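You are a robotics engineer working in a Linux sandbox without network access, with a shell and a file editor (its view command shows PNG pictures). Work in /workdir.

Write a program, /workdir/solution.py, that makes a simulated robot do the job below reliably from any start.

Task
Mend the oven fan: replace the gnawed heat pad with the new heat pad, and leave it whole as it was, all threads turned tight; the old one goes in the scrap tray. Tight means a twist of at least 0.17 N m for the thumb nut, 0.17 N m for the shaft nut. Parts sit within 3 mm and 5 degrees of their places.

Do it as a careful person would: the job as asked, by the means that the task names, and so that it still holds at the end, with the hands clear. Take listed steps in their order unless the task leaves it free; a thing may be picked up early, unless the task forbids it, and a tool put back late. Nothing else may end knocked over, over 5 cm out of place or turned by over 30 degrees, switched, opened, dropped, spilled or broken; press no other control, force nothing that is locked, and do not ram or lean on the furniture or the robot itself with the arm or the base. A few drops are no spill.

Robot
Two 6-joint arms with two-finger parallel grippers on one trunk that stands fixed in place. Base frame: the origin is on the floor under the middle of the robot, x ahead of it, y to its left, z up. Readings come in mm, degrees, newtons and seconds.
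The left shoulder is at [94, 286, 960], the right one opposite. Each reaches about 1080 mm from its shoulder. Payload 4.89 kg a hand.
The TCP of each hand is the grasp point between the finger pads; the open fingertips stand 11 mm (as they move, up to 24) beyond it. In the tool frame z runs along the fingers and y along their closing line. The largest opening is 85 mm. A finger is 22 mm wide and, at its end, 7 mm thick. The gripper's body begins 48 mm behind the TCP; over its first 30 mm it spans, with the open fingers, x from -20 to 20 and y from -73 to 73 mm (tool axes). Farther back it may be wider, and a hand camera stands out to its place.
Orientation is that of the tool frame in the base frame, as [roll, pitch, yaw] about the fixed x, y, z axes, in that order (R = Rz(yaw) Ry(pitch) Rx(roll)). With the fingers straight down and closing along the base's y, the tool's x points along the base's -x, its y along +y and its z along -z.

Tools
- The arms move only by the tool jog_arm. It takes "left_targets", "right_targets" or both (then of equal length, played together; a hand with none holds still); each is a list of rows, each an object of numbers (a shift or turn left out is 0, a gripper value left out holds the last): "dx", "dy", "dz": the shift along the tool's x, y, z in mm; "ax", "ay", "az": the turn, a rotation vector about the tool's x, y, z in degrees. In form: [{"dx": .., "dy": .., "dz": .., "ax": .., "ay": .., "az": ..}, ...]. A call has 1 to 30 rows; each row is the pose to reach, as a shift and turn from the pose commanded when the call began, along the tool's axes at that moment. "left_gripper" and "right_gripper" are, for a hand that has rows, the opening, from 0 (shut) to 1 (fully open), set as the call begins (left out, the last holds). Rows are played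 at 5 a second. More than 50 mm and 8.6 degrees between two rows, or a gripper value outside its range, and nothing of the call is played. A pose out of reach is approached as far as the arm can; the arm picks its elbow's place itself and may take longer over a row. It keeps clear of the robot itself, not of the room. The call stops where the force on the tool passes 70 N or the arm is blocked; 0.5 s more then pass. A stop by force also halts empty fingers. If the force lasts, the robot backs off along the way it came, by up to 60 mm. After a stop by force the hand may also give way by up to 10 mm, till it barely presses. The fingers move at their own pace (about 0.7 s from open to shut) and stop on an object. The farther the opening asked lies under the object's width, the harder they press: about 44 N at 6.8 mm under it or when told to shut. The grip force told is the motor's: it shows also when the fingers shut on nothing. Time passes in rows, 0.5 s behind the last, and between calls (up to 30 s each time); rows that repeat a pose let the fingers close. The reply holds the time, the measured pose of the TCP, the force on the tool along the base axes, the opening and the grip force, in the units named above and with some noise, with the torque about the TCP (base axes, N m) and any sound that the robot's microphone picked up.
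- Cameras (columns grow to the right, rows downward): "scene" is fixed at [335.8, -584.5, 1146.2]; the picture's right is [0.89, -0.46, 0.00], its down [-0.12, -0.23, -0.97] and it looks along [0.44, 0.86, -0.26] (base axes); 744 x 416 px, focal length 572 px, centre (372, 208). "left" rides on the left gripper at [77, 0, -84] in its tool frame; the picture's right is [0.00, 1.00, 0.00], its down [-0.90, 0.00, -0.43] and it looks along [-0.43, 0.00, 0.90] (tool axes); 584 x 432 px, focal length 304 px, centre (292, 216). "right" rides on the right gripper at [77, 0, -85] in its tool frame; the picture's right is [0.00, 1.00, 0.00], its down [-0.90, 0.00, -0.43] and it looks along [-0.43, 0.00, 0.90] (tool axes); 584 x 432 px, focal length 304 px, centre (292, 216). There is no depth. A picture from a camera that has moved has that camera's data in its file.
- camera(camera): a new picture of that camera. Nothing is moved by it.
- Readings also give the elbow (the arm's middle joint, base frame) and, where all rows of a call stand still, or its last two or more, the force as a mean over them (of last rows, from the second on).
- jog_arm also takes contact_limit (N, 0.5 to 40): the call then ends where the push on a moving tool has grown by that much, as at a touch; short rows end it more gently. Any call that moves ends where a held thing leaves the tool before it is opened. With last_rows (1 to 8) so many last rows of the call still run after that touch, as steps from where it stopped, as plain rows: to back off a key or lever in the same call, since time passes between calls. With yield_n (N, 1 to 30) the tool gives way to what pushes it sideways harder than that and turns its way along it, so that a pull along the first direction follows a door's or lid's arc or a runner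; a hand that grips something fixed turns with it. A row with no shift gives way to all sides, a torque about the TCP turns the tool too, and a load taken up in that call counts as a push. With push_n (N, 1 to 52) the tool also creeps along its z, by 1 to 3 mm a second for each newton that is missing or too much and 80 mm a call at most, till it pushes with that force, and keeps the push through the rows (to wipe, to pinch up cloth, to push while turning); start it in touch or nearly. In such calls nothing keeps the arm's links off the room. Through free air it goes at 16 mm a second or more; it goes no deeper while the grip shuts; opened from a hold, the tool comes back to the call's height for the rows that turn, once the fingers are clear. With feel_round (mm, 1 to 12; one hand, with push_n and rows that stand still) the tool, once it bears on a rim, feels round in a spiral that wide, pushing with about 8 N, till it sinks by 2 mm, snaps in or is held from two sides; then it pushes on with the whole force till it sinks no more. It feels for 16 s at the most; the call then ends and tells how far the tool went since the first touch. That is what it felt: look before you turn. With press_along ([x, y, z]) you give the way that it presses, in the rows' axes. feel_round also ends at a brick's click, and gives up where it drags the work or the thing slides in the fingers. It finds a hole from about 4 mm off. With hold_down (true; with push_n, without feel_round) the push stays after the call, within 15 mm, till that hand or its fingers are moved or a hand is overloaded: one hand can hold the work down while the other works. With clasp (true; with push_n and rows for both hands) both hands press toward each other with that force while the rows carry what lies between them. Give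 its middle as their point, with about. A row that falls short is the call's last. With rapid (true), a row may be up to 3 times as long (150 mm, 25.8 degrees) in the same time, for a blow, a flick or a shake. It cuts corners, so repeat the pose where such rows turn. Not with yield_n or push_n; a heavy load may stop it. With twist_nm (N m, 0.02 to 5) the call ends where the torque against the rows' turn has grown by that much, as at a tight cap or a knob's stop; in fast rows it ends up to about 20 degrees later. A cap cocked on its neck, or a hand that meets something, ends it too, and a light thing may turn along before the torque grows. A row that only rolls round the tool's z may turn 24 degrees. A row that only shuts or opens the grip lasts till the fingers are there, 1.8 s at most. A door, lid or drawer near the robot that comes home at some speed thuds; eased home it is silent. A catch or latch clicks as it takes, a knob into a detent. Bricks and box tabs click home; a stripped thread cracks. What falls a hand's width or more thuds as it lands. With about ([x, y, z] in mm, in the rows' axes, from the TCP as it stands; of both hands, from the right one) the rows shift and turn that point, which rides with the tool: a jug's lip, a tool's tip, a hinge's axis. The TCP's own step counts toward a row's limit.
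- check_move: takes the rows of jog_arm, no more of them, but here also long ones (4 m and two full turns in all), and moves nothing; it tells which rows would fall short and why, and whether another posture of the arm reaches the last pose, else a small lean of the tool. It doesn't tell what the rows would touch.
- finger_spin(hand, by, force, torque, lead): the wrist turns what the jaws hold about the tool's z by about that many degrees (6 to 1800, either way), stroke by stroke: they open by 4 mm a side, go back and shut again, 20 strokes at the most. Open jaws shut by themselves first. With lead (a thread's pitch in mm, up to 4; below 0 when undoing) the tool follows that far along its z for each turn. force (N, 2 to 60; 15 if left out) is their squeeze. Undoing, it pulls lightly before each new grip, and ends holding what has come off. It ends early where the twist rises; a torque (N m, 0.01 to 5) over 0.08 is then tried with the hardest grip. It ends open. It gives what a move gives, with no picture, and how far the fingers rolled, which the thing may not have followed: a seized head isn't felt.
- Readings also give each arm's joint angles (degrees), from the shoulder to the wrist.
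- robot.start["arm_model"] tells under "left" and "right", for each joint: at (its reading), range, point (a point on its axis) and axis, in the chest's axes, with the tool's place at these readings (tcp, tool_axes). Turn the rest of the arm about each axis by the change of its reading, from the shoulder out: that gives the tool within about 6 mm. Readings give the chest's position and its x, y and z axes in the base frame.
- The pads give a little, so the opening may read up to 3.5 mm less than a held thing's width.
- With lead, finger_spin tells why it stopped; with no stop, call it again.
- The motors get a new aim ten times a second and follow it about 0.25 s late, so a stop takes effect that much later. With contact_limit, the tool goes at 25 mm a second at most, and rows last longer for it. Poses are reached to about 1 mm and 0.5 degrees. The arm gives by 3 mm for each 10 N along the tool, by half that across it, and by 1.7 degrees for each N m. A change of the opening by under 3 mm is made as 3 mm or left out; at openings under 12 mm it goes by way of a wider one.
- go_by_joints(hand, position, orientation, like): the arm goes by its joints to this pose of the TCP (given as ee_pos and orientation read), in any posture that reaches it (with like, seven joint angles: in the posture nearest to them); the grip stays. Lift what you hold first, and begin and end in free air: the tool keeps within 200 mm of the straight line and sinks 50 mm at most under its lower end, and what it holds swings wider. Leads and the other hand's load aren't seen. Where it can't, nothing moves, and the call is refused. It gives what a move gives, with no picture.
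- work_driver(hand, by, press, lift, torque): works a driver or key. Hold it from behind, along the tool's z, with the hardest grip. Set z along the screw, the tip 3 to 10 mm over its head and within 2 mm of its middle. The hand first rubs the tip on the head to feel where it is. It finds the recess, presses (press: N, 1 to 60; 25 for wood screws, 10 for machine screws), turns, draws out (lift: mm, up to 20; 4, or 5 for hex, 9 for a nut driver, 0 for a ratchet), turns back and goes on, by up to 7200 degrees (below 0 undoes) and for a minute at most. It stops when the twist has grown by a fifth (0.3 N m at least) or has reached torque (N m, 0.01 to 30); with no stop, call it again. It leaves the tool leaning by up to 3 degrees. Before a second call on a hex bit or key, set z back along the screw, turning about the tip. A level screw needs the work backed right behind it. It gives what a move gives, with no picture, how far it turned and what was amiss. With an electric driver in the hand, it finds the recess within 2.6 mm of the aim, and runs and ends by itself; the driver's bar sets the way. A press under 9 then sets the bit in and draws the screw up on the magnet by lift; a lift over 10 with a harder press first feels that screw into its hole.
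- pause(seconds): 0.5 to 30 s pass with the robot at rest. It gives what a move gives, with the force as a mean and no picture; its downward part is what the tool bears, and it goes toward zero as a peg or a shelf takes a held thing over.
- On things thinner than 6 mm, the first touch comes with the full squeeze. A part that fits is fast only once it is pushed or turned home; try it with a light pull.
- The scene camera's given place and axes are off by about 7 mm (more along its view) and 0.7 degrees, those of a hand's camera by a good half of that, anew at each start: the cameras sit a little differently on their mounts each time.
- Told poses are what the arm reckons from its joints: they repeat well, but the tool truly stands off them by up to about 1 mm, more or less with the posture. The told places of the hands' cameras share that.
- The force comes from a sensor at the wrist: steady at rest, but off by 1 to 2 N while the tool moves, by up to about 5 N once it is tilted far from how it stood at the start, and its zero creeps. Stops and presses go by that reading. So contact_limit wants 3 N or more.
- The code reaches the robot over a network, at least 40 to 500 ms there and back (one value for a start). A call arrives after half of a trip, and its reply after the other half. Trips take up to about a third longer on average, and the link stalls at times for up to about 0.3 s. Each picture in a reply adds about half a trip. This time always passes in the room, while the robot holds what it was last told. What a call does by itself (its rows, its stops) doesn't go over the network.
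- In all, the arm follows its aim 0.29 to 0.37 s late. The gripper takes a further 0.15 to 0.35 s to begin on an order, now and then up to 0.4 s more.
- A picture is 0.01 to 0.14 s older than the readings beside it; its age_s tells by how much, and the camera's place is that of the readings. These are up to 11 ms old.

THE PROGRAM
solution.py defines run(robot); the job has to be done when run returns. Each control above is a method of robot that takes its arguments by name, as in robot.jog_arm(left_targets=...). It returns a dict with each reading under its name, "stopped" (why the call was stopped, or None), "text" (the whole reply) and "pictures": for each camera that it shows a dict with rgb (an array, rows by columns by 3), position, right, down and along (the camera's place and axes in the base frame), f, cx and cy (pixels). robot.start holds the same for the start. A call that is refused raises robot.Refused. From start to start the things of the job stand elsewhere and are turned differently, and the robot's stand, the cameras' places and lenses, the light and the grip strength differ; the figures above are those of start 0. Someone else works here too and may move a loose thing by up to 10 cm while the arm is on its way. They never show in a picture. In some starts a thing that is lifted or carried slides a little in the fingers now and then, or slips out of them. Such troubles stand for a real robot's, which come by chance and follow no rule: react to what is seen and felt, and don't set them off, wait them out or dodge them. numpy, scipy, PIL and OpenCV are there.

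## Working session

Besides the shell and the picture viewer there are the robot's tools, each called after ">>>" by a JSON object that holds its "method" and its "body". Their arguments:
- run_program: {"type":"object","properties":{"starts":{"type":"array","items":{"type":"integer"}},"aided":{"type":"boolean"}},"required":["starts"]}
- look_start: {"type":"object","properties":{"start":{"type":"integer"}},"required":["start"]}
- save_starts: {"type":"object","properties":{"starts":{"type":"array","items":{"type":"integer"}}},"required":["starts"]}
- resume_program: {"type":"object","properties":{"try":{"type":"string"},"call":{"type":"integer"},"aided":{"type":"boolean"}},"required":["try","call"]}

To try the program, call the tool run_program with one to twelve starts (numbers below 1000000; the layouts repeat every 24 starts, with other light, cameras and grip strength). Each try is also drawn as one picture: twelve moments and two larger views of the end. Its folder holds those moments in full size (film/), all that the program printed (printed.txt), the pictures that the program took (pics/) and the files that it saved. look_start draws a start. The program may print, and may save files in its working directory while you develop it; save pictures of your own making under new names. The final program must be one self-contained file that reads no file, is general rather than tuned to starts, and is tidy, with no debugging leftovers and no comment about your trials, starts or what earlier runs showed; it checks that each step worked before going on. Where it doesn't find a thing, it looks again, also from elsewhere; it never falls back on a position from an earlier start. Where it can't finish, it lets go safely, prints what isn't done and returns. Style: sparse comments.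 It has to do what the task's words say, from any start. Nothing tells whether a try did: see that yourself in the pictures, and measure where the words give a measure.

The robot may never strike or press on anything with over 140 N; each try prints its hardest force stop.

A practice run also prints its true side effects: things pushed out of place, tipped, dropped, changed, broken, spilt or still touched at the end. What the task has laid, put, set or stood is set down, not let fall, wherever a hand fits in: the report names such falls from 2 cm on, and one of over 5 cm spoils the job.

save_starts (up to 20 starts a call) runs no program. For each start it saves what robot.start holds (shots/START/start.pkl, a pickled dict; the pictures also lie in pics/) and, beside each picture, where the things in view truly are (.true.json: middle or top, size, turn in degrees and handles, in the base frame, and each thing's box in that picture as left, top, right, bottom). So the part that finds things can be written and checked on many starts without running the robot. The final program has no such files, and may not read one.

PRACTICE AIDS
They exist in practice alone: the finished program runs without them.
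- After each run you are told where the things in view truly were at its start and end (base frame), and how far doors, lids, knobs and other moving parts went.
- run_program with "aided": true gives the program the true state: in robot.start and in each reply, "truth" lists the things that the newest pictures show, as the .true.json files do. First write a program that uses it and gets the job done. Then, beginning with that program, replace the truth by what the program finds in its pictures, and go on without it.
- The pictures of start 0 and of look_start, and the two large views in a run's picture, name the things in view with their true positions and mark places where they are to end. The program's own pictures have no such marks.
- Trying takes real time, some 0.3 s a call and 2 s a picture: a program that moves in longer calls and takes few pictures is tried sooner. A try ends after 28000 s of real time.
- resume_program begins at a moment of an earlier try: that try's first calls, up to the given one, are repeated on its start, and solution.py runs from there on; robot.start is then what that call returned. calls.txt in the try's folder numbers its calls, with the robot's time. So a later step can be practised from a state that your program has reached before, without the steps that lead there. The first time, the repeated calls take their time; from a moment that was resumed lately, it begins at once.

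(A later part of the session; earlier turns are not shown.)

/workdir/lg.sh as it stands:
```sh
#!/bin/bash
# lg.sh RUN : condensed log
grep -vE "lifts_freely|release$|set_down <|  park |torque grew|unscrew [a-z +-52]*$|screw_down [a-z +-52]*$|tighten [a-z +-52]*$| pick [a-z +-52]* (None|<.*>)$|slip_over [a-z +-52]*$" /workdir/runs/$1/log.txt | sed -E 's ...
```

```bash
cd /workdir; for s in 24 25 26 28 29 30 31 32; do echo == $s; ./lg.sh 028_start$s 175 | grep -E "INJECT|identify|>>|RAISED (Blocked|Unf)|False <|choose_grasp.*t1?[0-7]?[0-9]>|choose_spot.* t[1-9][0-9.]*>" | grep -vE "view1[0-2]|first touch" | awk '/identify/{c++; if(c%2==1 && $0 !~ /False/) next} {print}' | sed -E 's/\(view[0-9 view]*\) //; s/identify (.*) <[^>]*> -> /id \1 /' | cut -c1-135 | head -14; done
```

```text
== 24
 156.9 #67 INJECT shaft nut <818.4 247.6 891.9 y146.8 t0>
 201.7 #85 id shaft nut True <818.1 247.5 874.7 y137.4 t0> 1.06 alt 0.66/t86 T[818, 247, 883] y150 t0
 253.9 #108 >> stopped in row 5 (left hand): the held thing left the tool; the commanded pose is now the measured one [818.5, 247.5, 90
 290.9 #123 id impeller True <818.5 247.7 850.7 y0.2 t0> 1.01 alt 0.85/t180 T[819, 247, 859] y-90 t0
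 321.9 #133 >> stopped in row 7 (left hand): the held thing left the tool; the commanded pose is now the measured one [773.3, 330.6, 91
 321.9 #133 INJECT impeller <773.2 331.2 887 y14.7 t0.1>
 365.6 #150 id impeller True <768.3 358.7 785.2 y44.6 t45.2> 0.78 T[764, 362, 790] y-100 t45
 365.6 #150 choose_grasp impeller None () -> <-1.9 -4.6 29.4 y-112.5 t165> w26/41 
 641.1 #260 INJECT thumb nut <825.6 172.6 852.8 y135.7 t0.1>
 642.7 #261 >> heard: thud [839.6, 129.2, 849.4] [0.4, 0.6, 0.9] [-0.1, 0.09, 0] 36.4
 684.2 #278 id thumb nut-52 True <845.4 149.8 754.2 y69.1 t180> 1.00 alt 0.71/t0 
 684.2 #278 choose_grasp thumb nut-52 None () -> <1.5 -5.7 -13.9 y-75 t15> w24/39 
 718.9 #288 choose_spot thumb nut-52 () -> <668.2 240.4 753.9 y97.7 t94.2> 
 775.4 #310 id thumb nut-52 True <664.3 240.7 751.6 y-66 t89.2> 0.87 alt 0.76/t89 T[728, 374, 747] y98 t0 T
== 25
 184.6 #83 INJECT impeller <756.8 410.7 860.8 y-0.6 t0.3>
 227.1 #100 id impeller True <737.7 410.4 740.9 y-9.1 t0> 1.12 T[738, 409, 749] y-54 t0
 502.2 #210 INJECT clamp plate <738.9 489.5 822.7 y89.4 t0.1>
 544.6 #228 id clamp plate True <744.9 489.2 753.6 y84.5 t10> 0.97 alt 0.65/t10 T[745, 490, 761] y-95 t10
 655.7 #281 choose_grasp clamp plate <817.6 297.6 823.9 y89.9 t0> () -> <0 0 24.3 y180 t180> w56/76 
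 688.5 #297 choose_grasp thumb nut-52 <817.5 245.6 826.9 y89.9 t0> () -> <0 0 27.2 y-135 t180> w24/39 
 834.2 #361 choose_grasp thumb nut+52 <817.8 349.6 826.9 y89.9 t0> () -> <0 0 27.2 y-135 t180> w24/39 
 967.5 #421 choose_grasp impeller <817.6 297.6 850.9 y-0.1 t0> () -> <-0 -0 30 y-22.5 t180> w26/41 
 987.6 #432 INJECT impeller <739.1 409.4 840.4 y-9.3 t0>
 989.6 #433 >> heard: thud [756.5, 384.5, 901] [-0.5, -0.4, -0.7] [0.04, -0.09, 0.01] 38.4
 1027.7 #449 id impeller True <739.4 409.5 740.9 y-9.2 t0> 1.13 T[740, 409, 749] y-54 t0
 1027.7 #449 choose_grasp impeller <817.6 297.6 850.9 y-0.1 t0> () -> <-0 0 30 y-22.5 t180> w26/41 
 1064.3 #464 choose_grasp shaft nut <817.6 297.6 868.9 y89.9 t0> () -> <-0 0 29.2 y180 t180> w24/39 
 1079.8 #474 INJECT shaft nut <862.4 462.3 771.7 y120.8 t0>
== 26
 170.7 #67 INJECT shaft nut <818.4 296.9 891.2 y150.8 t0.1>
 218.3 #85 id shaft nut True <818.4 296.8 874.4 y150.8 t0> 1.05 alt 0.68/t84 T[818, 297, 883] y149 t0
 545.5 #209 INJECT thumb nut <838.5 233 851.8 y146.7 t0>
 592.1 #227 id thumb nut-52 True <838.6 232.7 825.8 y146.7 t0> 1.02 alt 0.68/t179 T[893, 395, 747] y-3 t0 
 654.2 #253 >> stopped in row 5 (left hand): the held thing left the tool; the commanded pose is now the measured one [800.9, 248.4, 92
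 696.5 #269 id clamp plate True <818.4 296.9 823.4 y89.7 t0> 0.83 alt 0.70/t180 T[818, 297, 831] y-90 t0
 767.5 #296 INJECT gnawed pad <819.2 296.8 887.2 y89.9 t0>
 812.5 #314 id gnawed pad True <819.2 296.9 810.4 y90.1 t0> 0.92 T[819, 297, 816] y-90 t0
 899.6 #350 choose_grasp clamp plate <818.4 296.8 823.4 y89.9 t0> () -> <0 -0 24.3 y180 t180> w56/76 
 932.7 #365 choose_grasp thumb nut-52 <818.4 244.8 826.4 y89.9 t0> () -> <0 -0 27.2 y-165 t180> w24/39 
 952.2 #375 INJECT thumb nut <798.4 129.8 808.2 y153.1 t0.4>
 992.9 #392 choose_grasp thumb nut-52 <818.4 244.8 826.4 y89.9 t0> () -> <0 -0 27.2 y-120 t180> w24/39 
 1152.6 #455 choose_grasp thumb nut+52 <818.5 348.8 826.4 y89.9 t0> () -> <0 -0 27.2 y-135 t180> w24/39 
 1308.9 #516 choose_grasp impeller <818.4 296.8 850.4 y-0 t0> () -> <0 -0 30 y22.5 t180> w26/41 
== 28
 484 #199 INJECT clamp plate <797.4 356.1 895.4 y89.6 t0.2>
 528.2 #217 id clamp plate True <651 357.8 739.9 y83.4 t0> 0.84 T[651, 358, 748] y-97 t0
 611.4 #252 choose_grasp clamp plate <817.7 346.6 822.9 y90 t0> () -> <0 0 24.3 y-0 t180> w56/76 
 646.3 #269 choose_grasp thumb nut-52 <817.7 294.6 825.9 y90 t0> () -> <-0 0 27.2 y-45 t180> w24/39 
 790.5 #333 choose_grasp thumb nut+52 <817.7 398.6 825.9 y90 t0> () -> <-0 0 27.2 y165 t180> w24/39 
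 941.2 #398 choose_grasp impeller <817.7 346.6 849.9 y-0.1 t0> () -> <0 0 30 y22.5 t180> w26/41 
 971.4 #414 choose_grasp shaft nut <817.7 346.6 867.9 y90 t0> () -> <0 0 29.2 y-60 t180> w24/39 
 987.8 #424 INJECT shaft nut <772.3 197.5 770.6 y94.5 t0.1>
 1030.3 #441 id shaft nut True <771.8 196.7 739.9 y96.7 t0> 1.08 T[773, 197, 749] y88 t0
 1030.3 #441 choose_grasp shaft nut <817.7 346.6 867.9 y90 t0> () -> <0 0 29.2 y-60 t180> w24/39 
== 29
 151.4 #67 INJECT shaft nut <728.8 243 800.1 y147.2 t0.1>
 192.9 #85 id shaft nut True <728.8 243 740.1 y124.7 t0> 1.08 alt 0.65/t90 T[728, 242, 749] y134 t0
 506.4 #227 INJECT gnawed pad <815.2 328.5 890.3 y90 t0>
 545.9 #245 id gnawed pad True <743.3 267.7 751.2 y139.1 t24.6> 0.96 T[744, 269, 757] y-41 t155
 545.9 #245 choose_grasp gnawed pad None () -> <53.4 -0 28.3 y180 t150> w54/74 
 572.5 #255 >> the left forearm leant on something, up to 43 N | stopped in row 16 (left hand): the arm was blocked (forearm on somethi
 574.4 #256 >> the left forearm leant on something, up to 46 N [696.6, 435.8, 875.7] [1.8, 1.2, 2] [0.09, 0.26, -0.2] 54.1
 574.4 #256 set_down RAISED Blocked('the arm was stopped on its way (stopped in row 16 (left hand): the arm was blocked (forearm on som
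 574.4 #256 choose_spot gnawed pad (<677.9 644.3 767.9 y18.5 t149.7>) -> <803.7 662.3 740.1 y-160.4 t0> 
 579 #257 >> the left forearm leant on something, up to 62 N | stopped in row 10 (left hand): the arm was blocked (forearm on something
 580.9 #258 set_down RAISED Blocked('the arm was stopped on its way (stopped in row 10 (left hand): the arm was blocked (forearm on som
 580.9 #258 choose_spot gnawed pad (<677.9 644.3 767.9 y18.5 t149.7> <753.4 642.9 767.9 y20 t149.7>) -> <938.7 647.3 740.1 y-99.8 t0> 
 585.2 #259 >> the left forearm leant on something, up to 56 N | stopped in row 11 (left hand): the arm was blocked; the commanded pose
 587.1 #260 set_down RAISED Blocked('the arm was stopped on its way (stopped in row 11 (left hand): the arm was blocked; the commanded 
== 30
 311.6 #136 INJECT thumb nut <757.1 403.7 777.5 y150.8 t0>
 352.8 #154 id thumb nut+52 True <756.7 403.8 740.6 y135.8 t0> 1.09 alt 0.72/t38 T[757, 403, 747] y135 t0 
 459.9 #194 INJECT thumb nut <757.1 164.7 843.3 y143.3 t0>
 461.7 #195 >> heard: thud [728.1, 150.1, 805] [0, -0.3, 0.4] [0.02, 0.01, 0.02] 36.3
 501.3 #212 id thumb nut-52 True <756.7 165.9 740 y143.3 t0> 1.08 alt 0.74/t37 T[757, 165, 747] y166 t0
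 526 #222 INJECT clamp plate <774.3 267 896 y90 t0>
 563.1 #239 id clamp plate True <705.1 267.7 740.6 y89.1 t0> 0.95 T[706, 267, 748] y-91 t0
 590.4 #249 INJECT gnawed pad <818.2 209.5 894.4 y88.4 t0.1>
 625.6 #266 id gnawed pad True <814.2 76.5 740.6 y88.5 t0> 1.05 T[815, 76, 746] y-91 t0
 676.9 #288 id gnawed pad True <814.2 76.5 740.6 y88.5 t0> 1.07 T[815, 76, 746] y-91 t0
 739.7 #312 id gnawed pad True <814.2 76.4 740.6 y88.5 t0> 1.06 T[815, 76, 746] y-91 t0
 769.7 #323 locate view87 scrap tray -> False <911.3 85.2 740.6 y83 t0> 0.00 T[911, 103, 856] y-97 t0
 787.2 #332 choose_spot gnawed pad (<679.3 42 766.7 y-96.5 t170.9>) -> <682.2 67.2 740.6 y-110.7 t0> 
 799.3 #338 >> heard: thud [690.9, 80.1, 824.4] [0.5, -0.5, 0.2] [0, 0.04, 0.03] 68.3
== 31
 153.7 #67 INJECT shaft nut <868.7 346.6 891.5 y154.2 t0>
 196.8 #85 id shaft nut True <867.9 347.1 874.4 y154.2 t0> 1.10 alt 0.69/t82 T[868, 347, 883] y144 t0
 247.3 #109 INJECT impeller <867.8 348 890.5 y-0 t0>
 287.2 #126 id impeller True <868 346.6 850.4 y-0.2 t0> 1.06 alt 0.92/t180 T[868, 346, 859] y-90 t0
 669.9 #293 choose_grasp clamp plate <868 347.1 823.4 y90.1 t0> () -> <0 -0 24.3 y-0 t180> w56/76 
 691.8 #303 INJECT clamp plate <791.7 119.4 802 y89.7 t0.4>
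 733.9 #321 id clamp plate True <791.4 118.9 740.4 y92.1 t0> 0.96 T[792, 119, 748] y-88 t0
 733.9 #321 choose_grasp clamp plate <868 347.1 823.4 y90.1 t0> () -> <-20 0 24.3 y180 t180> w56/76 
 769 #336 choose_grasp thumb nut-52 <868.1 295.1 826.4 y90.1 t0> () -> <0 -0 27.2 y-135 t180> w24/39 
 898.8 #396 choose_grasp thumb nut+52 <868 399.1 826.4 y90.1 t0> () -> <-0 0 27.2 y-105 t180> w24/39 
 915.9 #406 INJECT thumb nut <911.4 519.7 772.6 y127.8 t0.1>
 952.9 #423 choose_grasp thumb nut+52 <868 399.1 826.4 y90.1 t0> () -> <0 0 27.2 y-165 t180> w24/39 
 1088.6 #483 choose_grasp impeller <868 347.1 850.4 y0.1 t0> () -> <0 0 30 y22.5 t180> w26/41 
 1114.8 #498 choose_grasp shaft nut <868 347.1 868.4 y90.1 t0> () -> <-0 -0 29.2 y-0 t180> w24/39 
== 32
 518.3 #239 choose_grasp clamp plate <817.8 297.5 822.8 y90 t0> () -> <0 0 24.3 y-0 t180> w56/76 
 540 #250 INJECT clamp plate <703 297.7 814.8 y90 t0.1>
 581 #268 id clamp plate True <703 297.8 739.8 y90.4 t0> 0.95 T[703, 297, 748] y-90 t0
 581 #268 choose_grasp clamp plate <817.8 297.5 822.8 y90 t0> () -> <27.4 0 26.4 y-0 t150> w56/65 
 626.6 #286 choose_grasp clamp plate <817.8 297.5 822.8 y90 t0> () -> <0 0 24.3 y0 t180> w56/76 
 659.4 #303 choose_grasp thumb nut-52 <817.8 245.5 825.8 y90 t0> () -> <-0 -0 27.2 y-75 t180> w24/39 
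 797.2 #369 choose_grasp thumb nut+52 <817.9 349.5 825.8 y90 t0> () -> <0 0 27.2 y-90 t180> w24/39 
 930.9 #429 choose_grasp impeller <817.8 297.5 849.8 y-0.1 t0> () -> <-0 0 30 y22.5 t180> w26/41 
 947.5 #439 >> stopped in row 1 (left hand): the held thing left the tool; the commanded pose is now the measured one [727.8, 461.6, 79
 983.8 #454 id impeller True <727.7 462.7 739.8 y0.1 t0> 1.12 T[728, 462, 749] y-90 t0
 983.8 #454 choose_grasp impeller <817.8 297.5 849.8 y-0.1 t0> () -> <0 0 30 y22.5 t180> w26/41 
 1020.3 #469 choose_grasp shaft nut <817.8 297.5 867.8 y90 t0> () -> <0 0 29.2 y-45 t180> w24/39 
```

```bash
cd /workdir && wc -l src/*.py && cat build.sh && cat src/a_geometry.py src/b_parts.py
```

```text
  221 src/a_geometry.py
  174 src/b_parts.py
  302 src/c_vision.py
  150 src/d_arm.py
  177 src/d_scene.py
  622 src/e_job.py
   28 src/y_inject.py
  101 src/z_dev.py
 1775 total
#!/bin/bash
cd /workdir; cat src/[a-e]_*.py > solution.py
if [ "$1" != final ]; then cat src/z_dev.py >> solution.py; fi
if [ "$1" == inject ]; then cat src/y_inject.py >> solution.py; fi
python -m py_compile solution.py && wc -l solution.py
"""Replace the heat pad of the oven fan. Lengths are in mm, angles in degrees."""
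from contextlib import suppress
from dataclasses import dataclass
from functools import cache, cached_property, partial
from itertools import combinations, product

import cv2
import numpy as np
from numpy.linalg import inv as inverse, norm
from scipy.spatial.transform import Rotation

UP = np.array([0.0, 0.0, 1.0])


class Unfinished(Exception):
    pass


class Blocked(Unfinished):
    pass


class Slipped(Exception):
    pass


# Geometry

def frame(x=0.0, y=0.0, z=0.0, yaw=0.0, pitch=0.0, roll=0.0):
    pose = np.eye(4)
    pose[:3, :3] = Rotation.from_euler('xyz', [roll, pitch, yaw], degrees=True).as_matrix()
    pose[:3, 3] = x, y, z
    return pose


def twist(step):
    """The pose of a shift followed by a rotation vector."""
    pose = np.eye(4)
    pose[:3] = np.c_[Rotation.from_rotvec(step[3:], degrees=True).as_matrix(), step[:3]]
    return pose


def step_between(start, end):
    pose = inverse(start) @ end
    return np.r_[pose[:3, 3], Rotation.from_matrix(pose[:3, :3]).as_rotvec(degrees=True)]


def turn_between(a, b):
    """The shortest rotation vector that takes one direction to another."""
    axis = np.cross(a, b)
    return np.degrees(np.arctan2(norm(axis), a @ b)) * axis / max(norm(axis), 1e-12)


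def pointing_down(x=0.0, y=0.0, z=0.0, yaw=0.0, lean=0.0):
    return frame(x, y, z, yaw, 180 - lean)


def apply(pose, points):
    return points @ pose[:3, :3].T + pose[:3, 3]


def shifted(pose, by):
    pose = pose.copy()
    pose[:3, 3] += by
    return pose


def raised(pose, by):
    return shifted(pose, by * UP)


def backed(tool, by):
    return shifted(tool, -by * tool[:3, 2])


def turned(pose, turn, pivot):
    return twist(np.r_[pivot, turn]) @ shifted(pose, -pivot)


def yaw_of(pose):
    return np.degrees(np.arctan2(-pose[0, 1], pose[1, 1]))


def tilt_of(pose):
    return np.degrees(np.arccos(np.clip(pose[2, 2], -1, 1)))


def lean_of(tool):
    return 180 - tilt_of(tool)


def apart(a, b):
    return norm(a[:2, 3] - b[:2, 3])


def wrap(angle, period=360):
    return (angle + period / 2) % period - period / 2


def ridge(heights):
    """The indices at which a string stretched over the heights bends."""
    corners = [0]
    while corners[-1] < len(heights) - 1:
        rises = heights[corners[-1] + 1:] - heights[corners[-1]]
        slopes = rises / np.arange(1, len(rises) + 1)
        corners.append(corners[-1] + 1 + np.flatnonzero(slopes > slopes.max() - 0.2)[-1])
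    return corners


def likeness(pose, others):
    return sum(np.exp(-norm(step_between(pose, other) / 18)) for other in others)


def cheapest(options, extra_cost, limit):
    """The best of the (cost, option) pairs once an extra cost is added, or None if all pass the limit."""
    best = None
    for cost, option in sorted(options, key=lambda pair: pair[0]):
        if cost >= limit:
            break
        cost += extra_cost(option)
        if cost < limit:
            best, limit = option, cost
    return best


def circle(radius, x=0.0):
    angles = np.linspace(0, 2 * np.pi, int(np.clip(3.5 * radius, 16, 96)), endpoint=False)
    return np.c_[x + radius * np.cos(angles), radius * np.sin(angles)]


def rectangle(length, width, x=0.0, y=0.0, yaw=0.0):
    corners = np.array([[1, 1], [-1, 1], [-1, -1], [1, -1]]) * [length / 2, width / 2] + [x, y]
    return corners @ frame(yaw=yaw)[:2, :2].T


def at_height(outline, z):
    return np.c_[outline, np.full(len(outline), float(z))]


def sides(outline, z):
    return list(zip(at_height(outline, z), at_height(np.roll(outline, -1, 0), z)))


def sample(lines):
    """Points and tangents along the lines."""
    samples = [np.zeros((0, 6))]
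    for start, end in lines:
        length = norm(end - start)
        if length > 1.0:
            count = max(1, round(length / 3.5))
            points = start + np.outer((np.arange(count) + 0.5) / count, end - start)
            samples.append(np.c_[points, np.tile((end - start) / length, (count, 1))])
    return np.vstack(samples)


class Shape:
    """Convex prisms (outline, low, high), the main one first, and flat marks (outline, height) such as holes."""

    def __init__(self, prisms, marks=()):
        self.prisms, self.marks = list(prisms), list(marks)
        self.planes, self.hulls, lines = [], [], []
        for outline, low, high in self.prisms:
            runs = np.roll(outline, -1, 0) - outline
            normals = np.c_[runs[:, 1], -runs[:, 0]] / norm(runs, axis=1)[:, None]
            walls = np.c_[at_height(normals, 0), -(normals * outline).sum(1)]
            self.planes.append(np.vstack([walls, [0, 0, 1, -high], [0, 0, -1, low]]))
            self.hulls.append(np.vstack([at_height(outline, low), at_height(outline, high)]))
            lines += sides(outline, low) + sides(outline, high)
            if len(outline) == 4:
                lines += zip(at_height(outline, low), at_height(outline, high))
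        self.samples = sample(lines + [side for mark in self.marks for side in sides(*mark)])
        self.corners = np.vstack(self.hulls)
        outline, low, high = self.prisms[0]
        self.middle = (low + high) / 2 * UP
        rim = sample(sides(outline, low) + sides(outline, high))[:, :3]
        self.rim = rim[np.linspace(0, len(rim), 48, endpoint=False).astype(int)] - self.middle

    def under(self, other, x=0.0, z=0.0):
        """This shape with another one standing on it."""
        return Shape(self.prisms + [(o + [x, 0], a + z, b + z) for o, a, b in other.prisms],
                     self.marks + [(o + [x, 0], a + z) for o, a in other.marks])

    def hides(self, points, eye):
        hidden = np.zeros(len(points), bool)
        for planes in self.planes:
            height = points @ planes[:, :3].T + planes[:, 3] + 0.25
            rate = (eye - points) @ planes[:, :3].T + 1e-9
            enter = np.where(rate < 0, -height / rate, 0).max(1)
            leave = np.where(rate > 0, -height / rate, 1).min(1)
            hidden |= enter < leave
        return hidden

    def edges(self, eye):
        """Points and tangents of the edges that show from the eye."""
        flanks = []
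        for (outline, low, high), planes in zip(self.prisms, self.planes):
            if len(outline) > 4:
                facing = planes[:-2, :3] @ eye + planes[:-2, 3] > 0
                rim = outline[facing != np.roll(facing, 1)]
                flanks += zip(at_height(rim, low), at_height(rim, high))
        samples = np.vstack([self.samples, sample(flanks)])
        samples = samples[~self.hides(samples[:, :3], eye)]
        return samples[:, :3], samples[:, 3:]

    def distance(self, points):
        return np.min([(points @ p[:, :3].T + p[:, 3]).max(1) for p in self.planes], axis=0)

    def lowest(self, pose):
        return apply(pose, self.corners)[:, 2].min()

    def standing(self, pose, floor):
        return raised(pose, floor - self.lowest(pose))

    def flipped(self, pose):
        return pose @ frame(*2 * self.middle, pitch=180)

    def settled(self, pose, floor):
        """The pose laid on the floor with the nearest of its sides."""
        axis = abs(pose[2, :3]).argmax()
        turn = turn_between(pose[:3, axis] * np.sign(pose[2, axis]), UP)
        return self.standing(turned(pose, turn, apply(pose, self.middle)), floor)


# The hand

FULL_OPENING = 85.0
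MAX_LEAN = 76.0


def fingertip(width):
    """How far the fingertips stand beyond the TCP."""
    return np.sqrt(57.15 ** 2 - (width / 2 - 5.3) ** 2) - 32.6


def finger_hulls(width):
    inner, tip = width / 2, fingertip(width)
    pads = [(11, inner + y, tip + z) for y in (0, 8) for z in (0, -38)]
    backs = [(9, inner + 7, tip - 3), (9, inner + 13, tip - 6), (13, inner + 7, tip - 42), (13, inner + 20, tip - 42)]
    links = [(19, inner + 1, tip - 42), (14, inner + 20, tip - 38), (14, inner + 36, tip - 54),
             (20, 0, -72), (20, 73, -70)]
    return [np.array([(sx * x, sy * y, z) for x, y, z in corners for sx in (-1, 1)])
            for corners in (pads, backs, links) for sy in (-1, 1)]


@cache
def hand_balls(width):
    """The fingers, the body, the camera and the wrist as balls (x, y, z, radius) in the tool's frame."""
    points = np.vstack([np.linspace(a, b, 5) for hull in finger_hulls(width) for a, b in combinations(hull, 2)])
    points = points[np.unique((points / (7, 7, 11)).round(), axis=0, return_index=True)[1]]
    points = np.vstack([points, *finger_hulls(width)])
    return np.vstack([np.c_[points, np.zeros(len(points))],
                      [(x, y, -54, 6) for x in (-14, 14) for y in np.linspace(-67, 67, 11)],
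                      [(x, y, -78, 14) for x in (50, 70, 90) for y in (-16, 0, 16)],
                      np.c_[at_height(circle(34)[::8], -92), np.full(12, 14)],
                      [(0, 0, -135, 52), (0, 0, -185, 55), (0, 0, -242, 62)]])


def placed(pose, balls):
    return np.c_[apply(pose, balls[:, :3]), balls[:, 3]]


def underside(balls):
    return (balls[:, 2] - balls[:, 3]).min()


def attitude(shape, tool, width):
    """How a shape can be stood at height 0 by a tool at this pose in its frame: as upright as the hand allows."""
    hand, turn = placed(tool, hand_balls(round(width))), turn_between(tool[:3, 2], -UP)
    for share in np.linspace(0, 1, int(norm(turn) / 4) + 2):
        pose = shape.standing(twist(np.r_[0, 0, 0, share * turn]), 0)
        if lean_of(pose @ tool) < MAX_LEAN and underside(placed(pose, hand)) > 1.2:
            return pose
    return None


@dataclass
class Grasp:
    tool: np.ndarray        # in the part's frame
    width: float
    opening: float


# The parts, each with its origin in the middle of its underside

STUD = 52.0
STUD_TOP, SHAFT_TOP = 99.0, 140.0
PITCH, THREAD = 1.0, 6.0


def bores(middle, outer, z):
    return [(circle(outer, -STUD), z), (circle(middle), z), (circle(outer, STUD), z)]


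PAD = Shape([(rectangle(135.8, 53.9), 0, 12.8)], bores(6.9, 4.45, 12.8))
PLATE = Shape([(rectangle(147.6, 55.8), 0, 2.8)] + [(rectangle(55.6, 1.8, y=y), 2.8, 15.8) for y in (-27, 27)],
              bores(6.55, 4.25, 2.8) + bores(6.55, 4.25, 0))
THUMB_NUT = Shape([(circle(12.3), 4.3, 13.5), (circle(7), 0, 4.3)], [(circle(3.6), 13.6), (circle(3.6), 0)])
IMPELLER = Shape([(circle(63.6), 0, 1.2), (circle(13.3), 1.2, 18)]
                 + [(rectangle(25, 1, x=50.6, yaw=a), 1.2, 14.6) for a in range(0, 360, 45)],
                 [(circle(3.6), 18)])
SHAFT_NUT = Shape([(circle(12.7), 0.5, 17.2)])
TRAY = Shape([(rectangle(178, 118), 0, 25)])
TRAY_WALLS = Shape([(rectangle(178, 118), 0, 3)] + [(rectangle(178, 4, y=y), 0, 25) for y in (-57, 57)]
                   + [(rectangle(4, 118, x=x), 0, 25) for x in (-87, 87)])
ROTOR = IMPELLER.under(SHAFT_NUT, z=18)
CLAMP = PLATE.under(THUMB_NUT, -STUD, 3).under(THUMB_NUT, STUD, 3)
COIL = Shape([(rectangle(34, 32, y=45), 0, 58)])
BRACKET = Shape([(rectangle(162, 44), 65, 69.5), (rectangle(58, 60), 0, 46), (rectangle(30, 30), 46, 65),
                 (circle(3.5), 69.5, SHAFT_TOP), *COIL.prisms]
                + [prism for side in (-1, 1) for prism in ((circle(3, side * STUD), 69.5, STUD_TOP),
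                                                           (rectangle(6, 44, x=side * 78), 0, 65),
                                                           (rectangle(18, 22, x=side * 89), 0, 8))])

# Bounds on log(G/R), log(G/B) and log brightness, all taken relative to the bench top.
COLOURS = {
    'bench': ((-0.055, -0.07, -1.3), (0.1, 0.12, 0.3)),
    'white': ((-0.22, -0.3, 0.1), (0.05, 0.03, 2)),
    'light': ((-0.2, -0.25, -0.45), (-0.06, 0.04, 2)),
    'grey': ((-0.2, -0.25, -1.1), (-0.06, 0.0, 0.4)),
    'black': ((-0.25, -0.2, -3), (-0.06, 0.08, -0.42)),
    'brass': ((-0.55, 0.36, -1.5), (-0.15, 1.2, 2)),
    'brown': ((-0.5, 0.03, -1.6), (-0.17, 0.38, 0.1)),
    'red': ((-1.5, -0.2, -2), (-0.55, 0.2, 0.3)),
}
METALS = ('light', 'grey', 'brass')

# How far a fit may shift a shape along, and turn it about, three level axes.
ROUND = (30, 30, 0, 0, 0, 0)
FLAT = (30, 30, 0, 0, 0, 30)
LEVEL = (30, 30, 30, 0, 0, 30)
FREE = (30, 30, 30, 30, 30, 30)


@dataclass(eq=False)
class Part:
    name: str
    shape: Shape
    colour: str
    period: float           # its symmetry about the upright; 0 if it is round
    width: float = 0.0      # where it is gripped
    grip: float = 0.0       # height of the fingertips over its underside
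    offset: float = 0.0     # its seat along the bracket,
    level: float = 0.0      # and over the bench
    pose: np.ndarray = None
    fitted: bool = True
    felt: tuple = (0, 0)    # how far its pin is felt to stand from where it is seen

    @property
    def is_nut(self):
        return self.period == 0

    @property
    def is_slab(self):
        return self.period == 180

    @property
    def slack(self):
        return ROUND if self.is_nut else FLAT

    @property
    def guide(self):
        """Height of the pin that it goes over."""
        return STUD_TOP if self.offset else SHAFT_TOP

    @property
    def room(self):
        """Discs (x, radius) that it needs on the bench, fingers included."""
        return {0: [(0, 40)], 45: [(0, 78)], 180: [(-48, 48), (0, 58), (48, 48)]}[self.period]

    def pinches(self):
        """Where the fingertips can close on it, as (cost, tool pose without their length, width)."""
        offsets = {PAD: (0, -22, 22, -44, 44), PLATE: (0, -20, 20)}.get(self.shape, (0,))
        leans = range(-30, 31, 15) if self.shape is IMPELLER else range(-165, 166, 15)
        for x, lean, higher, depth in product(offsets, leans, (0, 4, -4), (5, 1.5)):
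            cost = 8 * any((x, lean, higher, depth - 5)) + abs(x) / 10 + abs(higher) / 3 + (5 - depth) / 2
            yield cost, pointing_down(x, 0, self.grip + 5 + higher, lean=lean) @ frame(z=depth), self.width
        if self.is_slab:
            thickness = self.shape.corners[:, 2].max()
            for x, lean, roll in product(offsets, (0, -20, 20, -40, 40), (-90, 90)):
                edge = frame(x, 0, thickness / 2, roll=roll) @ frame(z=6 - self.width / 2, pitch=lean)
                yield 8 + abs(x) / 10 + abs(lean) / 10, edge @ frame(z=8), thickness

    @cached_property
    def grasps(self):
        """(Cost, grasp) pairs. Those from which it can't be stood upright cost more."""
        grasps = []
        for cost, pinch, width in self.pinches():
            tool = backed(pinch, fingertip(width))
            stood = attitude(self.shape, tool, width)
            if stood is not None and apply(inverse(tool), self.shape.corners)[:, 2].min() > -32:
                cost += 0.6 * tilt_of(stood) + lean_of(stood @ tool) / 10
                for yaw in np.arange(0, 360, self.period or 15) + 22.5 * (self.shape is IMPELLER):
                    grasps += [(cost + extra, Grasp(frame(yaw=yaw) @ tool, width, width + play))
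                               for extra, play in ((0, 20 if self.is_slab else 15), (4, 9))]
        return grasps
```

```bash
cd /workdir && cat src/d_arm.py src/d_scene.py
```

```text
# The arm

ROW_KEYS = ('dx', 'dy', 'dz', 'ax', 'ay', 'az')
MAX_SWING = 166.0
MAX_STRETCH = 811.0
SHOULDER, WRIST_LINK, HAND = 134.0, 100.0, 242.0


class Arm:
    def __init__(self, robot, hand):
        self.robot, self.hand = robot, hand
        self.side = 1 if hand == 'left' else -1
        start = robot.start
        self.base = start['chest position'] + np.array(start['arm_model'][hand]['point'][0]) @ start['chest axes']
        self.mount = np.eye(4)
        self.read(start)
        self.home = self.aim = self.tool

    def read(self, reply):
        roll, pitch, yaw = reply[f'{self.hand}_orientation']
        self.tool = frame(*reply[f'{self.hand}_ee_pos'], yaw, pitch, roll)
        self.force = np.array(reply[f'{self.hand}_ft_force'])
        self.moment = reply[f'{self.hand}_moment'][2]
        self.width = reply[f'{self.hand}_width']
        self.stopped = reply['stopped'] or ('out of reach' if 'out of reach' in reply['text'] else '')

    def look(self):
        picture = self.robot.camera(camera=self.hand)['pictures'][self.hand]
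        return View(picture, self.tool, self.width, self.mount)

    def bearing(self, pose):
        """The heading of upper arm and forearm when the wrist is over this place."""
        x, y, _ = pose[:3, 3] - self.base
        return np.degrees(np.arctan2(y, x) + self.side * np.arcsin(SHOULDER / max(np.hypot(x, y), SHOULDER)))

    def wrist(self, tool):
        """The forearm's end, and the two directions by which the wrist leads from there to the hand."""
        middle = backed(tool, HAND)
        heading = np.radians(self.bearing(middle))
        across = np.array([-np.sin(heading), np.cos(heading), 0])
        link = np.cross(tool[:3, 2], across)
        link /= norm(link)
        return middle[:3, 3] - WRIST_LINK * link + self.side * SHOULDER * across, -self.side * across, link

    def swing(self, tool):
        """The angle of the last joint."""
        x, y, _ = -self.wrist(tool)[2] @ tool[:3, :3]
        return np.degrees(np.arctan2(y, x))

    def stretch(self, tool):
        """The span of upper arm and forearm that the pose needs."""
        return norm(self.wrist(tool)[0] - self.base)

    def balls(self, tool, width):
        """The hand and the forearm as balls."""
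        end, across, _ = self.wrist(tool)
        elbow = (end + self.base) / 2 + UP * np.sqrt(max(408 ** 2 - norm(end - self.base) ** 2 / 4, 0))
        points = np.vstack([end + np.outer((65, SHOULDER), across), np.linspace(end, elbow, 7)[:5]])
        return np.vstack([placed(tool, hand_balls(round(width))), np.c_[points, np.full(len(points), 60)]])

    def within_reach(self, tool, headroom=0.0, about=0.0):
        """The pose, leaned outward about a point on the tool's axis if the arm is too short for it."""
        axis = -frame(yaw=self.bearing(tool))[:3, 1]
        for lean in np.arange(0, 41, 0.5):
            leaned = turned(tool, lean * axis, backed(tool, -about)[:3, 3])
            if self.stretch(raised(leaned, headroom)) < MAX_STRETCH:
                break
        return leaned

    def jog(self, steps, width=None, **options):
        options[f'{self.hand}_targets'] = [dict(zip(ROW_KEYS, map(float, step))) for step in steps]
        if width is not None:
            options[f'{self.hand}_gripper'] = float(np.clip(width / FULL_OPENING, 0, 1))
        self.read(self.robot.jog_arm(**options))
        # Rows count from the commanded pose. It is followed here, and corrected by the readings after free moves.
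        self.aim = self.aim @ twist(steps[-1])
        error = step_between(self.aim, self.tool)
        if 'push_n' not in options and norm(error) > 12:
            self.stopped = self.stopped or 'off its course'
        if self.stopped or 'push_n' in options or (norm(self.force) < 2.5 and norm(error[:3]) > 3.2):
            self.aim = self.tool
        elif norm(self.force) < 3.5 and norm(steps[-1][:3]) > 15:
            self.aim = self.aim @ twist(0.3 * error)

    def grip(self, width):
        self.jog([np.zeros(6)], width)

    def path(self, start, goal, step):
        """Poses along a straight line, with the last joint turning the way that its range allows."""
        shift, lean = goal[:3, 3] - start[:3, 3], turn_between(start[:3, 2], goal[:3, 2])
        first, turn = self.swing(start), self.swing(goal) - self.swing(start)

        def pose_at(share):
            pose = shifted(turned(start, share * lean, start[:3, 3]), share * shift)
            return pose @ frame(yaw=self.swing(pose) - first - share * turn)

        count = int(max(norm(shift) / step, np.hypot(turn, norm(lean)) / 12)) + 1
        while True:
            poses = [pose_at(share) for share in np.linspace(0, 1, count + 1)]
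            widest = max(norm(step_between(a, b)[3:]) for a, b in zip(poses, poses[1:]))
            if widest < 7.8:
                return poses[1:]
            count = int(count * widest / 7.8) + 1

    def follow(self, poses, width=None, **options):
        """Returns whether the last pose was reached without a stop."""
        while poses:
            steps = [step_between(self.aim, pose) for pose in poses[:30]]
            if norm(steps[0][3:]) > 8.4:
                poses = self.path(self.aim, poses[0], 30) + poses[1:]
                continue
            count = next((i for i, step in enumerate(steps) if norm(step[3:]) > 165), len(steps))
            self.jog(steps[:count], width, **options)
            if self.stopped:
                return False
            poses = poses[count:]
        return True

    def move(self, goal, width=None, step=30.0, **options):
        return self.follow(self.path(self.aim, goal, step), width, **options)

    def rise(self, by, step=20.0, **options):
        return self.move(self.within_reach(raised(self.aim, by)), step=step, **options)

    def back_off(self, by, step=20.0, **options):
        return self.move(self.within_reach(backed(self.aim, by)), step=step, **options)

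    def feel_to(self, goal, force, slow, back=UP):
        """Go to the goal from behind, slowly at the end, till something is touched. Returns the way left."""
        before = shifted(goal, back * np.clip((self.aim - goal)[:3, 3] @ back, 0, slow))
        self.follow(self.path(self.aim, before, 5) + self.path(before, goal, 1.8), contact_limit=force)
        return (self.tool - goal)[:3, 3] @ back

    def roll(self, angle, rise, pace=23, **options):
        """Turn about the tool's axis, anticlockwise from above, while rising."""
        count = int(abs(angle) / pace) + 1
        self.jog(np.linspace(0, (0, 0, -rise, 0, 0, -angle), count + 1)[1:], **options)

    def hop_to(self, goal, lift=13.0):
        """Lift, turn about the tool's axis and come down at the goal."""
        angle = self.swing(goal) - self.swing(self.aim)
        shift, up = np.r_[step_between(self.aim, goal)[:3], 0, 0, 0], np.array([0, 0, -lift, 0, 0, 0])
        end = shift + (0, 0, 0, 0, 0, -angle)
        self.jog([up, *np.linspace(shift + up, end + up, int(abs(angle) / 23) + 2), end + up, end + up / 2, end])
        if self.stopped:
            raise Unfinished(f'the hand was stopped while changing its grip ({self.stopped})')
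        if abs(step_between(self.aim, goal)).max() > 0.5:
            self.move(goal)


# What is known of the bench and the things on it

class Scene:
    def __init__(self):
        self.fan = None
        self.blades = 0.0
        self.bare = np.zeros(PLAN_SIZE[::-1], bool)
        self.top = self.bare.copy()
        self.inland = self.outline = None
        self.shaft_nut = Part('shaft nut', SHAFT_NUT, 'black', 0, 24, 5, 0, 128)
        self.impeller = Part('impeller', IMPELLER, 'light', 45, 26, 6, 0, 110)
        self.thumb_nuts = [Part('thumb nut', THUMB_NUT, 'brass', 0, 24, 3, x, 86) for x in (-STUD, STUD)]
        self.plate = Part('clamp plate', PLATE, 'grey', 180, 56, 4.5, 0, 83)
        self.old_pad = Part('gnawed pad', PAD, 'brown', 180, 54, 3, 0, 70)
        self.new_pad = Part('new pad', PAD, 'white', 180, 54, 3, 0, 70, fitted=False)
        self.tray = Part('scrap tray', TRAY, 'red', 180, 118, fitted=False)
        self.parts = [self.shaft_nut, self.impeller, *self.thumb_nuts, self.plate, self.old_pad,
                      self.new_pad, self.tray]

    @property
    def bench(self):
        return self.fan[2, 3]

    def seat(self, part):
        yaw = self.blades if part is self.impeller else 0
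        return self.fan @ frame(part.offset, 0, part.level, yaw)

    def set_fan(self, fan, rotor):
        self.fan, self.blades = fan, wrap(yaw_of(rotor) - yaw_of(fan))
        for part in self.parts:
            if part.fitted:
                part.pose = self.seat(part)

    def is_on_pin(self, part):
        return part.pose[2, 3] > self.bench + 50 and apart(part.pose, self.seat(part)) < 6

    def is_in_tray(self, points):
        return self.tray.pose is not None and (abs(apply(inverse(self.tray.pose), points)[..., :2]) < (90, 60)).all()

    def floor_at(self, part, pose):
        return self.bench + 4 * (part is not self.tray and self.is_in_tray(pose[:3, 3]))

    def stands_on_bench(self, part):
        return tilt_of(part.pose) < 0.1 and part.pose[2, 3] < self.bench + 3

    def obstacles(self, but=None):
        return [(BRACKET, self.fan)] + [(TRAY_WALLS if part is self.tray else part.shape, part.pose)
                                        for part in self.parts if part.pose is not None and part is not but]

    def gap_to_things(self, balls, but=None):
        gap = 100.0
        for shape, pose in self.obstacles(but):
            local = apply(inverse(pose), balls[:, :3])
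            near = (abs(local) < abs(shape.corners).max(0) + 25 + balls[:, 3:]).all(1)
            gap = (shape.distance(local[near]) - balls[near, 3]).min(initial=gap)
        return gap

    def leeway(self, points):
        """How far the points are from the sides and the back of the known bench top."""
        front = -self.fan[:3, 1] * np.sign(self.fan[:3, 1] @ self.fan[:3, 3])
        before = np.maximum((points - self.fan[:3, 3]) @ front - 50, 0)
        return on_plan(self.inland, points - np.outer(before, front))

    def gap(self, balls, but=None):
        """How clear the balls are. What lies beside or behind the known bench top counts as a steep bank."""
        banks = 0.45 * (balls[:, 2] - self.bench) + 0.9 * np.maximum(self.leeway(balls[:, :3]), -130) - balls[:, 3] / 2
        return min(banks.min(), self.gap_to_things(balls, but))

    def collides(self, part, pose):
        """Whether the part would lie deep in a known thing."""
        points = np.vstack([part.shape.rim * (scale, scale, 0.5) for scale in (0.95, 0.6)]) + part.shape.middle
        return part is not self.tray and self.gap_to_things(placed(pose, np.c_[points, 0 * points[:, 0]]), part) < -3

    def taken(self, margin):
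        """The cells under the things whose places are known."""
        plan = np.zeros(self.bare.shape, np.uint8)
        for shape, pose in self.obstacles():
            fill(plan, to_cells(apply(pose, shape.corners)), 1, margin / CELL)
        return plan > 0

    def chart(self, view):
        """Note where the picture shows the bench to be bare."""
        seen = np.prod([view.beside(shape.hulls, pose) for shape, pose in self.obstacles()
                        if pose is self.fan or pose[2, 3] > self.bench + 50], axis=0)
        bare = view.plan(seen * cv2.medianBlur(view.coloured('bench'), 3), self.bench) > 0.5
        rows, columns = np.indices(bare.shape)
        column, row = to_cells(view.camera[:3, 3])
        near = np.hypot(rows - row, columns - column) * CELL < 1.5 * (view.camera[2, 3] - self.bench)
        self.bare = np.where(near & (view.plan(seen, self.bench) > 0.99), bare, self.bare | bare)
        self.top |= tidied(self.bare, 5, 5) | self.taken(10)
        top = tidied(self.top, 1, 15)
        self.inland = depth_in(top) - depth_in(~top)
        self.outline = PLAN_CORNER + CELL * np.argwhere(abs(self.inland - 20) < CELL)[::4, ::-1]

    def level_guesses(self, view, part):
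        guesses = [raised(guess, self.floor_at(part, guess) - self.bench) for guess in view.spot(part, self.bench)]
        covered = any(other.fitted and not other.offset and other.level >= part.level
                      for other in self.parts if other is not part)
        return guesses if covered else guesses + [raised(self.seat(part), THREAD * part.is_nut)]

    def rate(self, views, part, guess, slack):
        """How well the part fits the pictures near the guess (0 if it doesn't), and at what pose."""
        if colour_share(views, part, guess) < 0.3:
            return 0.0, guess
        pose, support, _ = fit(views, part.shape, guess, slack)
        colour = colour_share(views, part, pose)
        outline = apply(pose, part.shape.rim + part.shape.middle)
        plausible = (np.median(on_plan(self.inland, outline)) > -20 and part.shape.lowest(pose) > self.bench - 3
                     and not self.collides(part, pose))
        return (support + 0.3 * colour) * (plausible and support > 0.35 and colour > 0.55), pose

    def accept(self, part, found, least):
        """Take the best of the rated poses, turned as like the last one as the part's symmetry allows."""
        rating, pose = max(found, key=lambda result: result[0], default=(0, None))
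        if rating > least:
            if tilt_of(pose) < 2:
                pose = frame(*pose[:3, 3], yaw_of(pose))
            if part.pose is not None and tilt_of(pose) < 45:
                turn = yaw_of(part.pose) - yaw_of(pose)
                pose = pose @ frame(yaw=turn - (wrap(turn, part.period) if part.period else 0))
            part.pose = pose
        return rating > least

    def locate(self, view, part):
        """Update the part's pose from one view. Returns whether it is seen."""
        view.screens = self.obstacles(part)
        guesses = [] if part.pose is None else [part.pose]
        if part.pose is None or tilt_of(part.pose) < 0.1:
            guesses += self.level_guesses(view, part)
        found = [self.rate([view], part, guess, part.slack) for guess in guesses]
        if part.pose is not None and found[0][0] > 0.5:
            found[0] = found[0][0] + 0.1, found[0][1]
        return self.accept(part, found, 0.5)

    def may_be_there(self, view, part):
        """Like locate, but content with a part that known things hide."""
        view.screens = self.obstacles(part)
        return len(view.match_colour(part, part.pose)) < 50 or self.locate(view, part)

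    def identify(self, views, part, centre):
        """Find the part, however it lies, in views from several sides. Returns whether it is seen."""
        for view in views:
            view.screens = self.obstacles(part)
        shape, found = part.shape, []
        level = [guess for view in views[-3:] for guess in self.level_guesses(view, part)]
        guesses = [] if part is self.tray else hunt(views, part, centre, self.inland, self.bench)
        guesses += [raised(guess, 8) for guess in level[-1:] if guess[2, 3] > self.bench + 50]
        if part.is_nut:
            attitudes = [(0, 0), (0, 180), *product(range(0, 360, 30), [90]), *product(range(0, 360, 60), (50, 130))]
            guesses = [frame(*apply(guess, shape.middle), *angles) @ frame(*-shape.middle)
                       for guess in guesses for angles in attitudes]
        elif shape is not PAD:
            guesses += [shape.flipped(guess) for guess in guesses]
        for guess in guesses + [part.pose] * (part.pose is not None):
            if part is self.impeller:
                guess = best_turn(views, shape, guess, 45)
            found.append(self.rate(views, part, self.right_side_up(views, part, guess), FREE))
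        found = sorted((result for result in found if result[0]), key=lambda result: -result[0])
        level += [shape.settled(pose, self.floor_at(part, pose)) for _, pose in found[:6]]
        for guess in distinct(level, shape, 1.5):
            rating, pose = self.rate(views, part, guess, FLAT)
            found.append((rating + 0.05, pose))
        found = [(rating, self.right_side_up(views, part, pose)) for rating, pose in found]
        return self.accept(part, [(rating - 0.06 * (tilt_of(pose) > 120), pose) for rating, pose in found], 0.65)

    def right_side_up(self, views, part, pose):
        """Choose among the poses that share one outline."""
        other = part.shape.flipped(pose)
        if part.shape is PAD and pose[2, 2] < 0:
            pose = other
        elif part is self.shaft_nut:
            pose = max(pose, other, key=lambda pose: hollowness(views, pose) + 0.15 * pose[2, 2])
        if part.is_nut and abs(pose[2, 2]) < 0.99:
            pose = frame(*pose[:3, 3], np.degrees(np.arctan2(pose[1, 2], pose[0, 2])), tilt_of(pose))
        return pose
```

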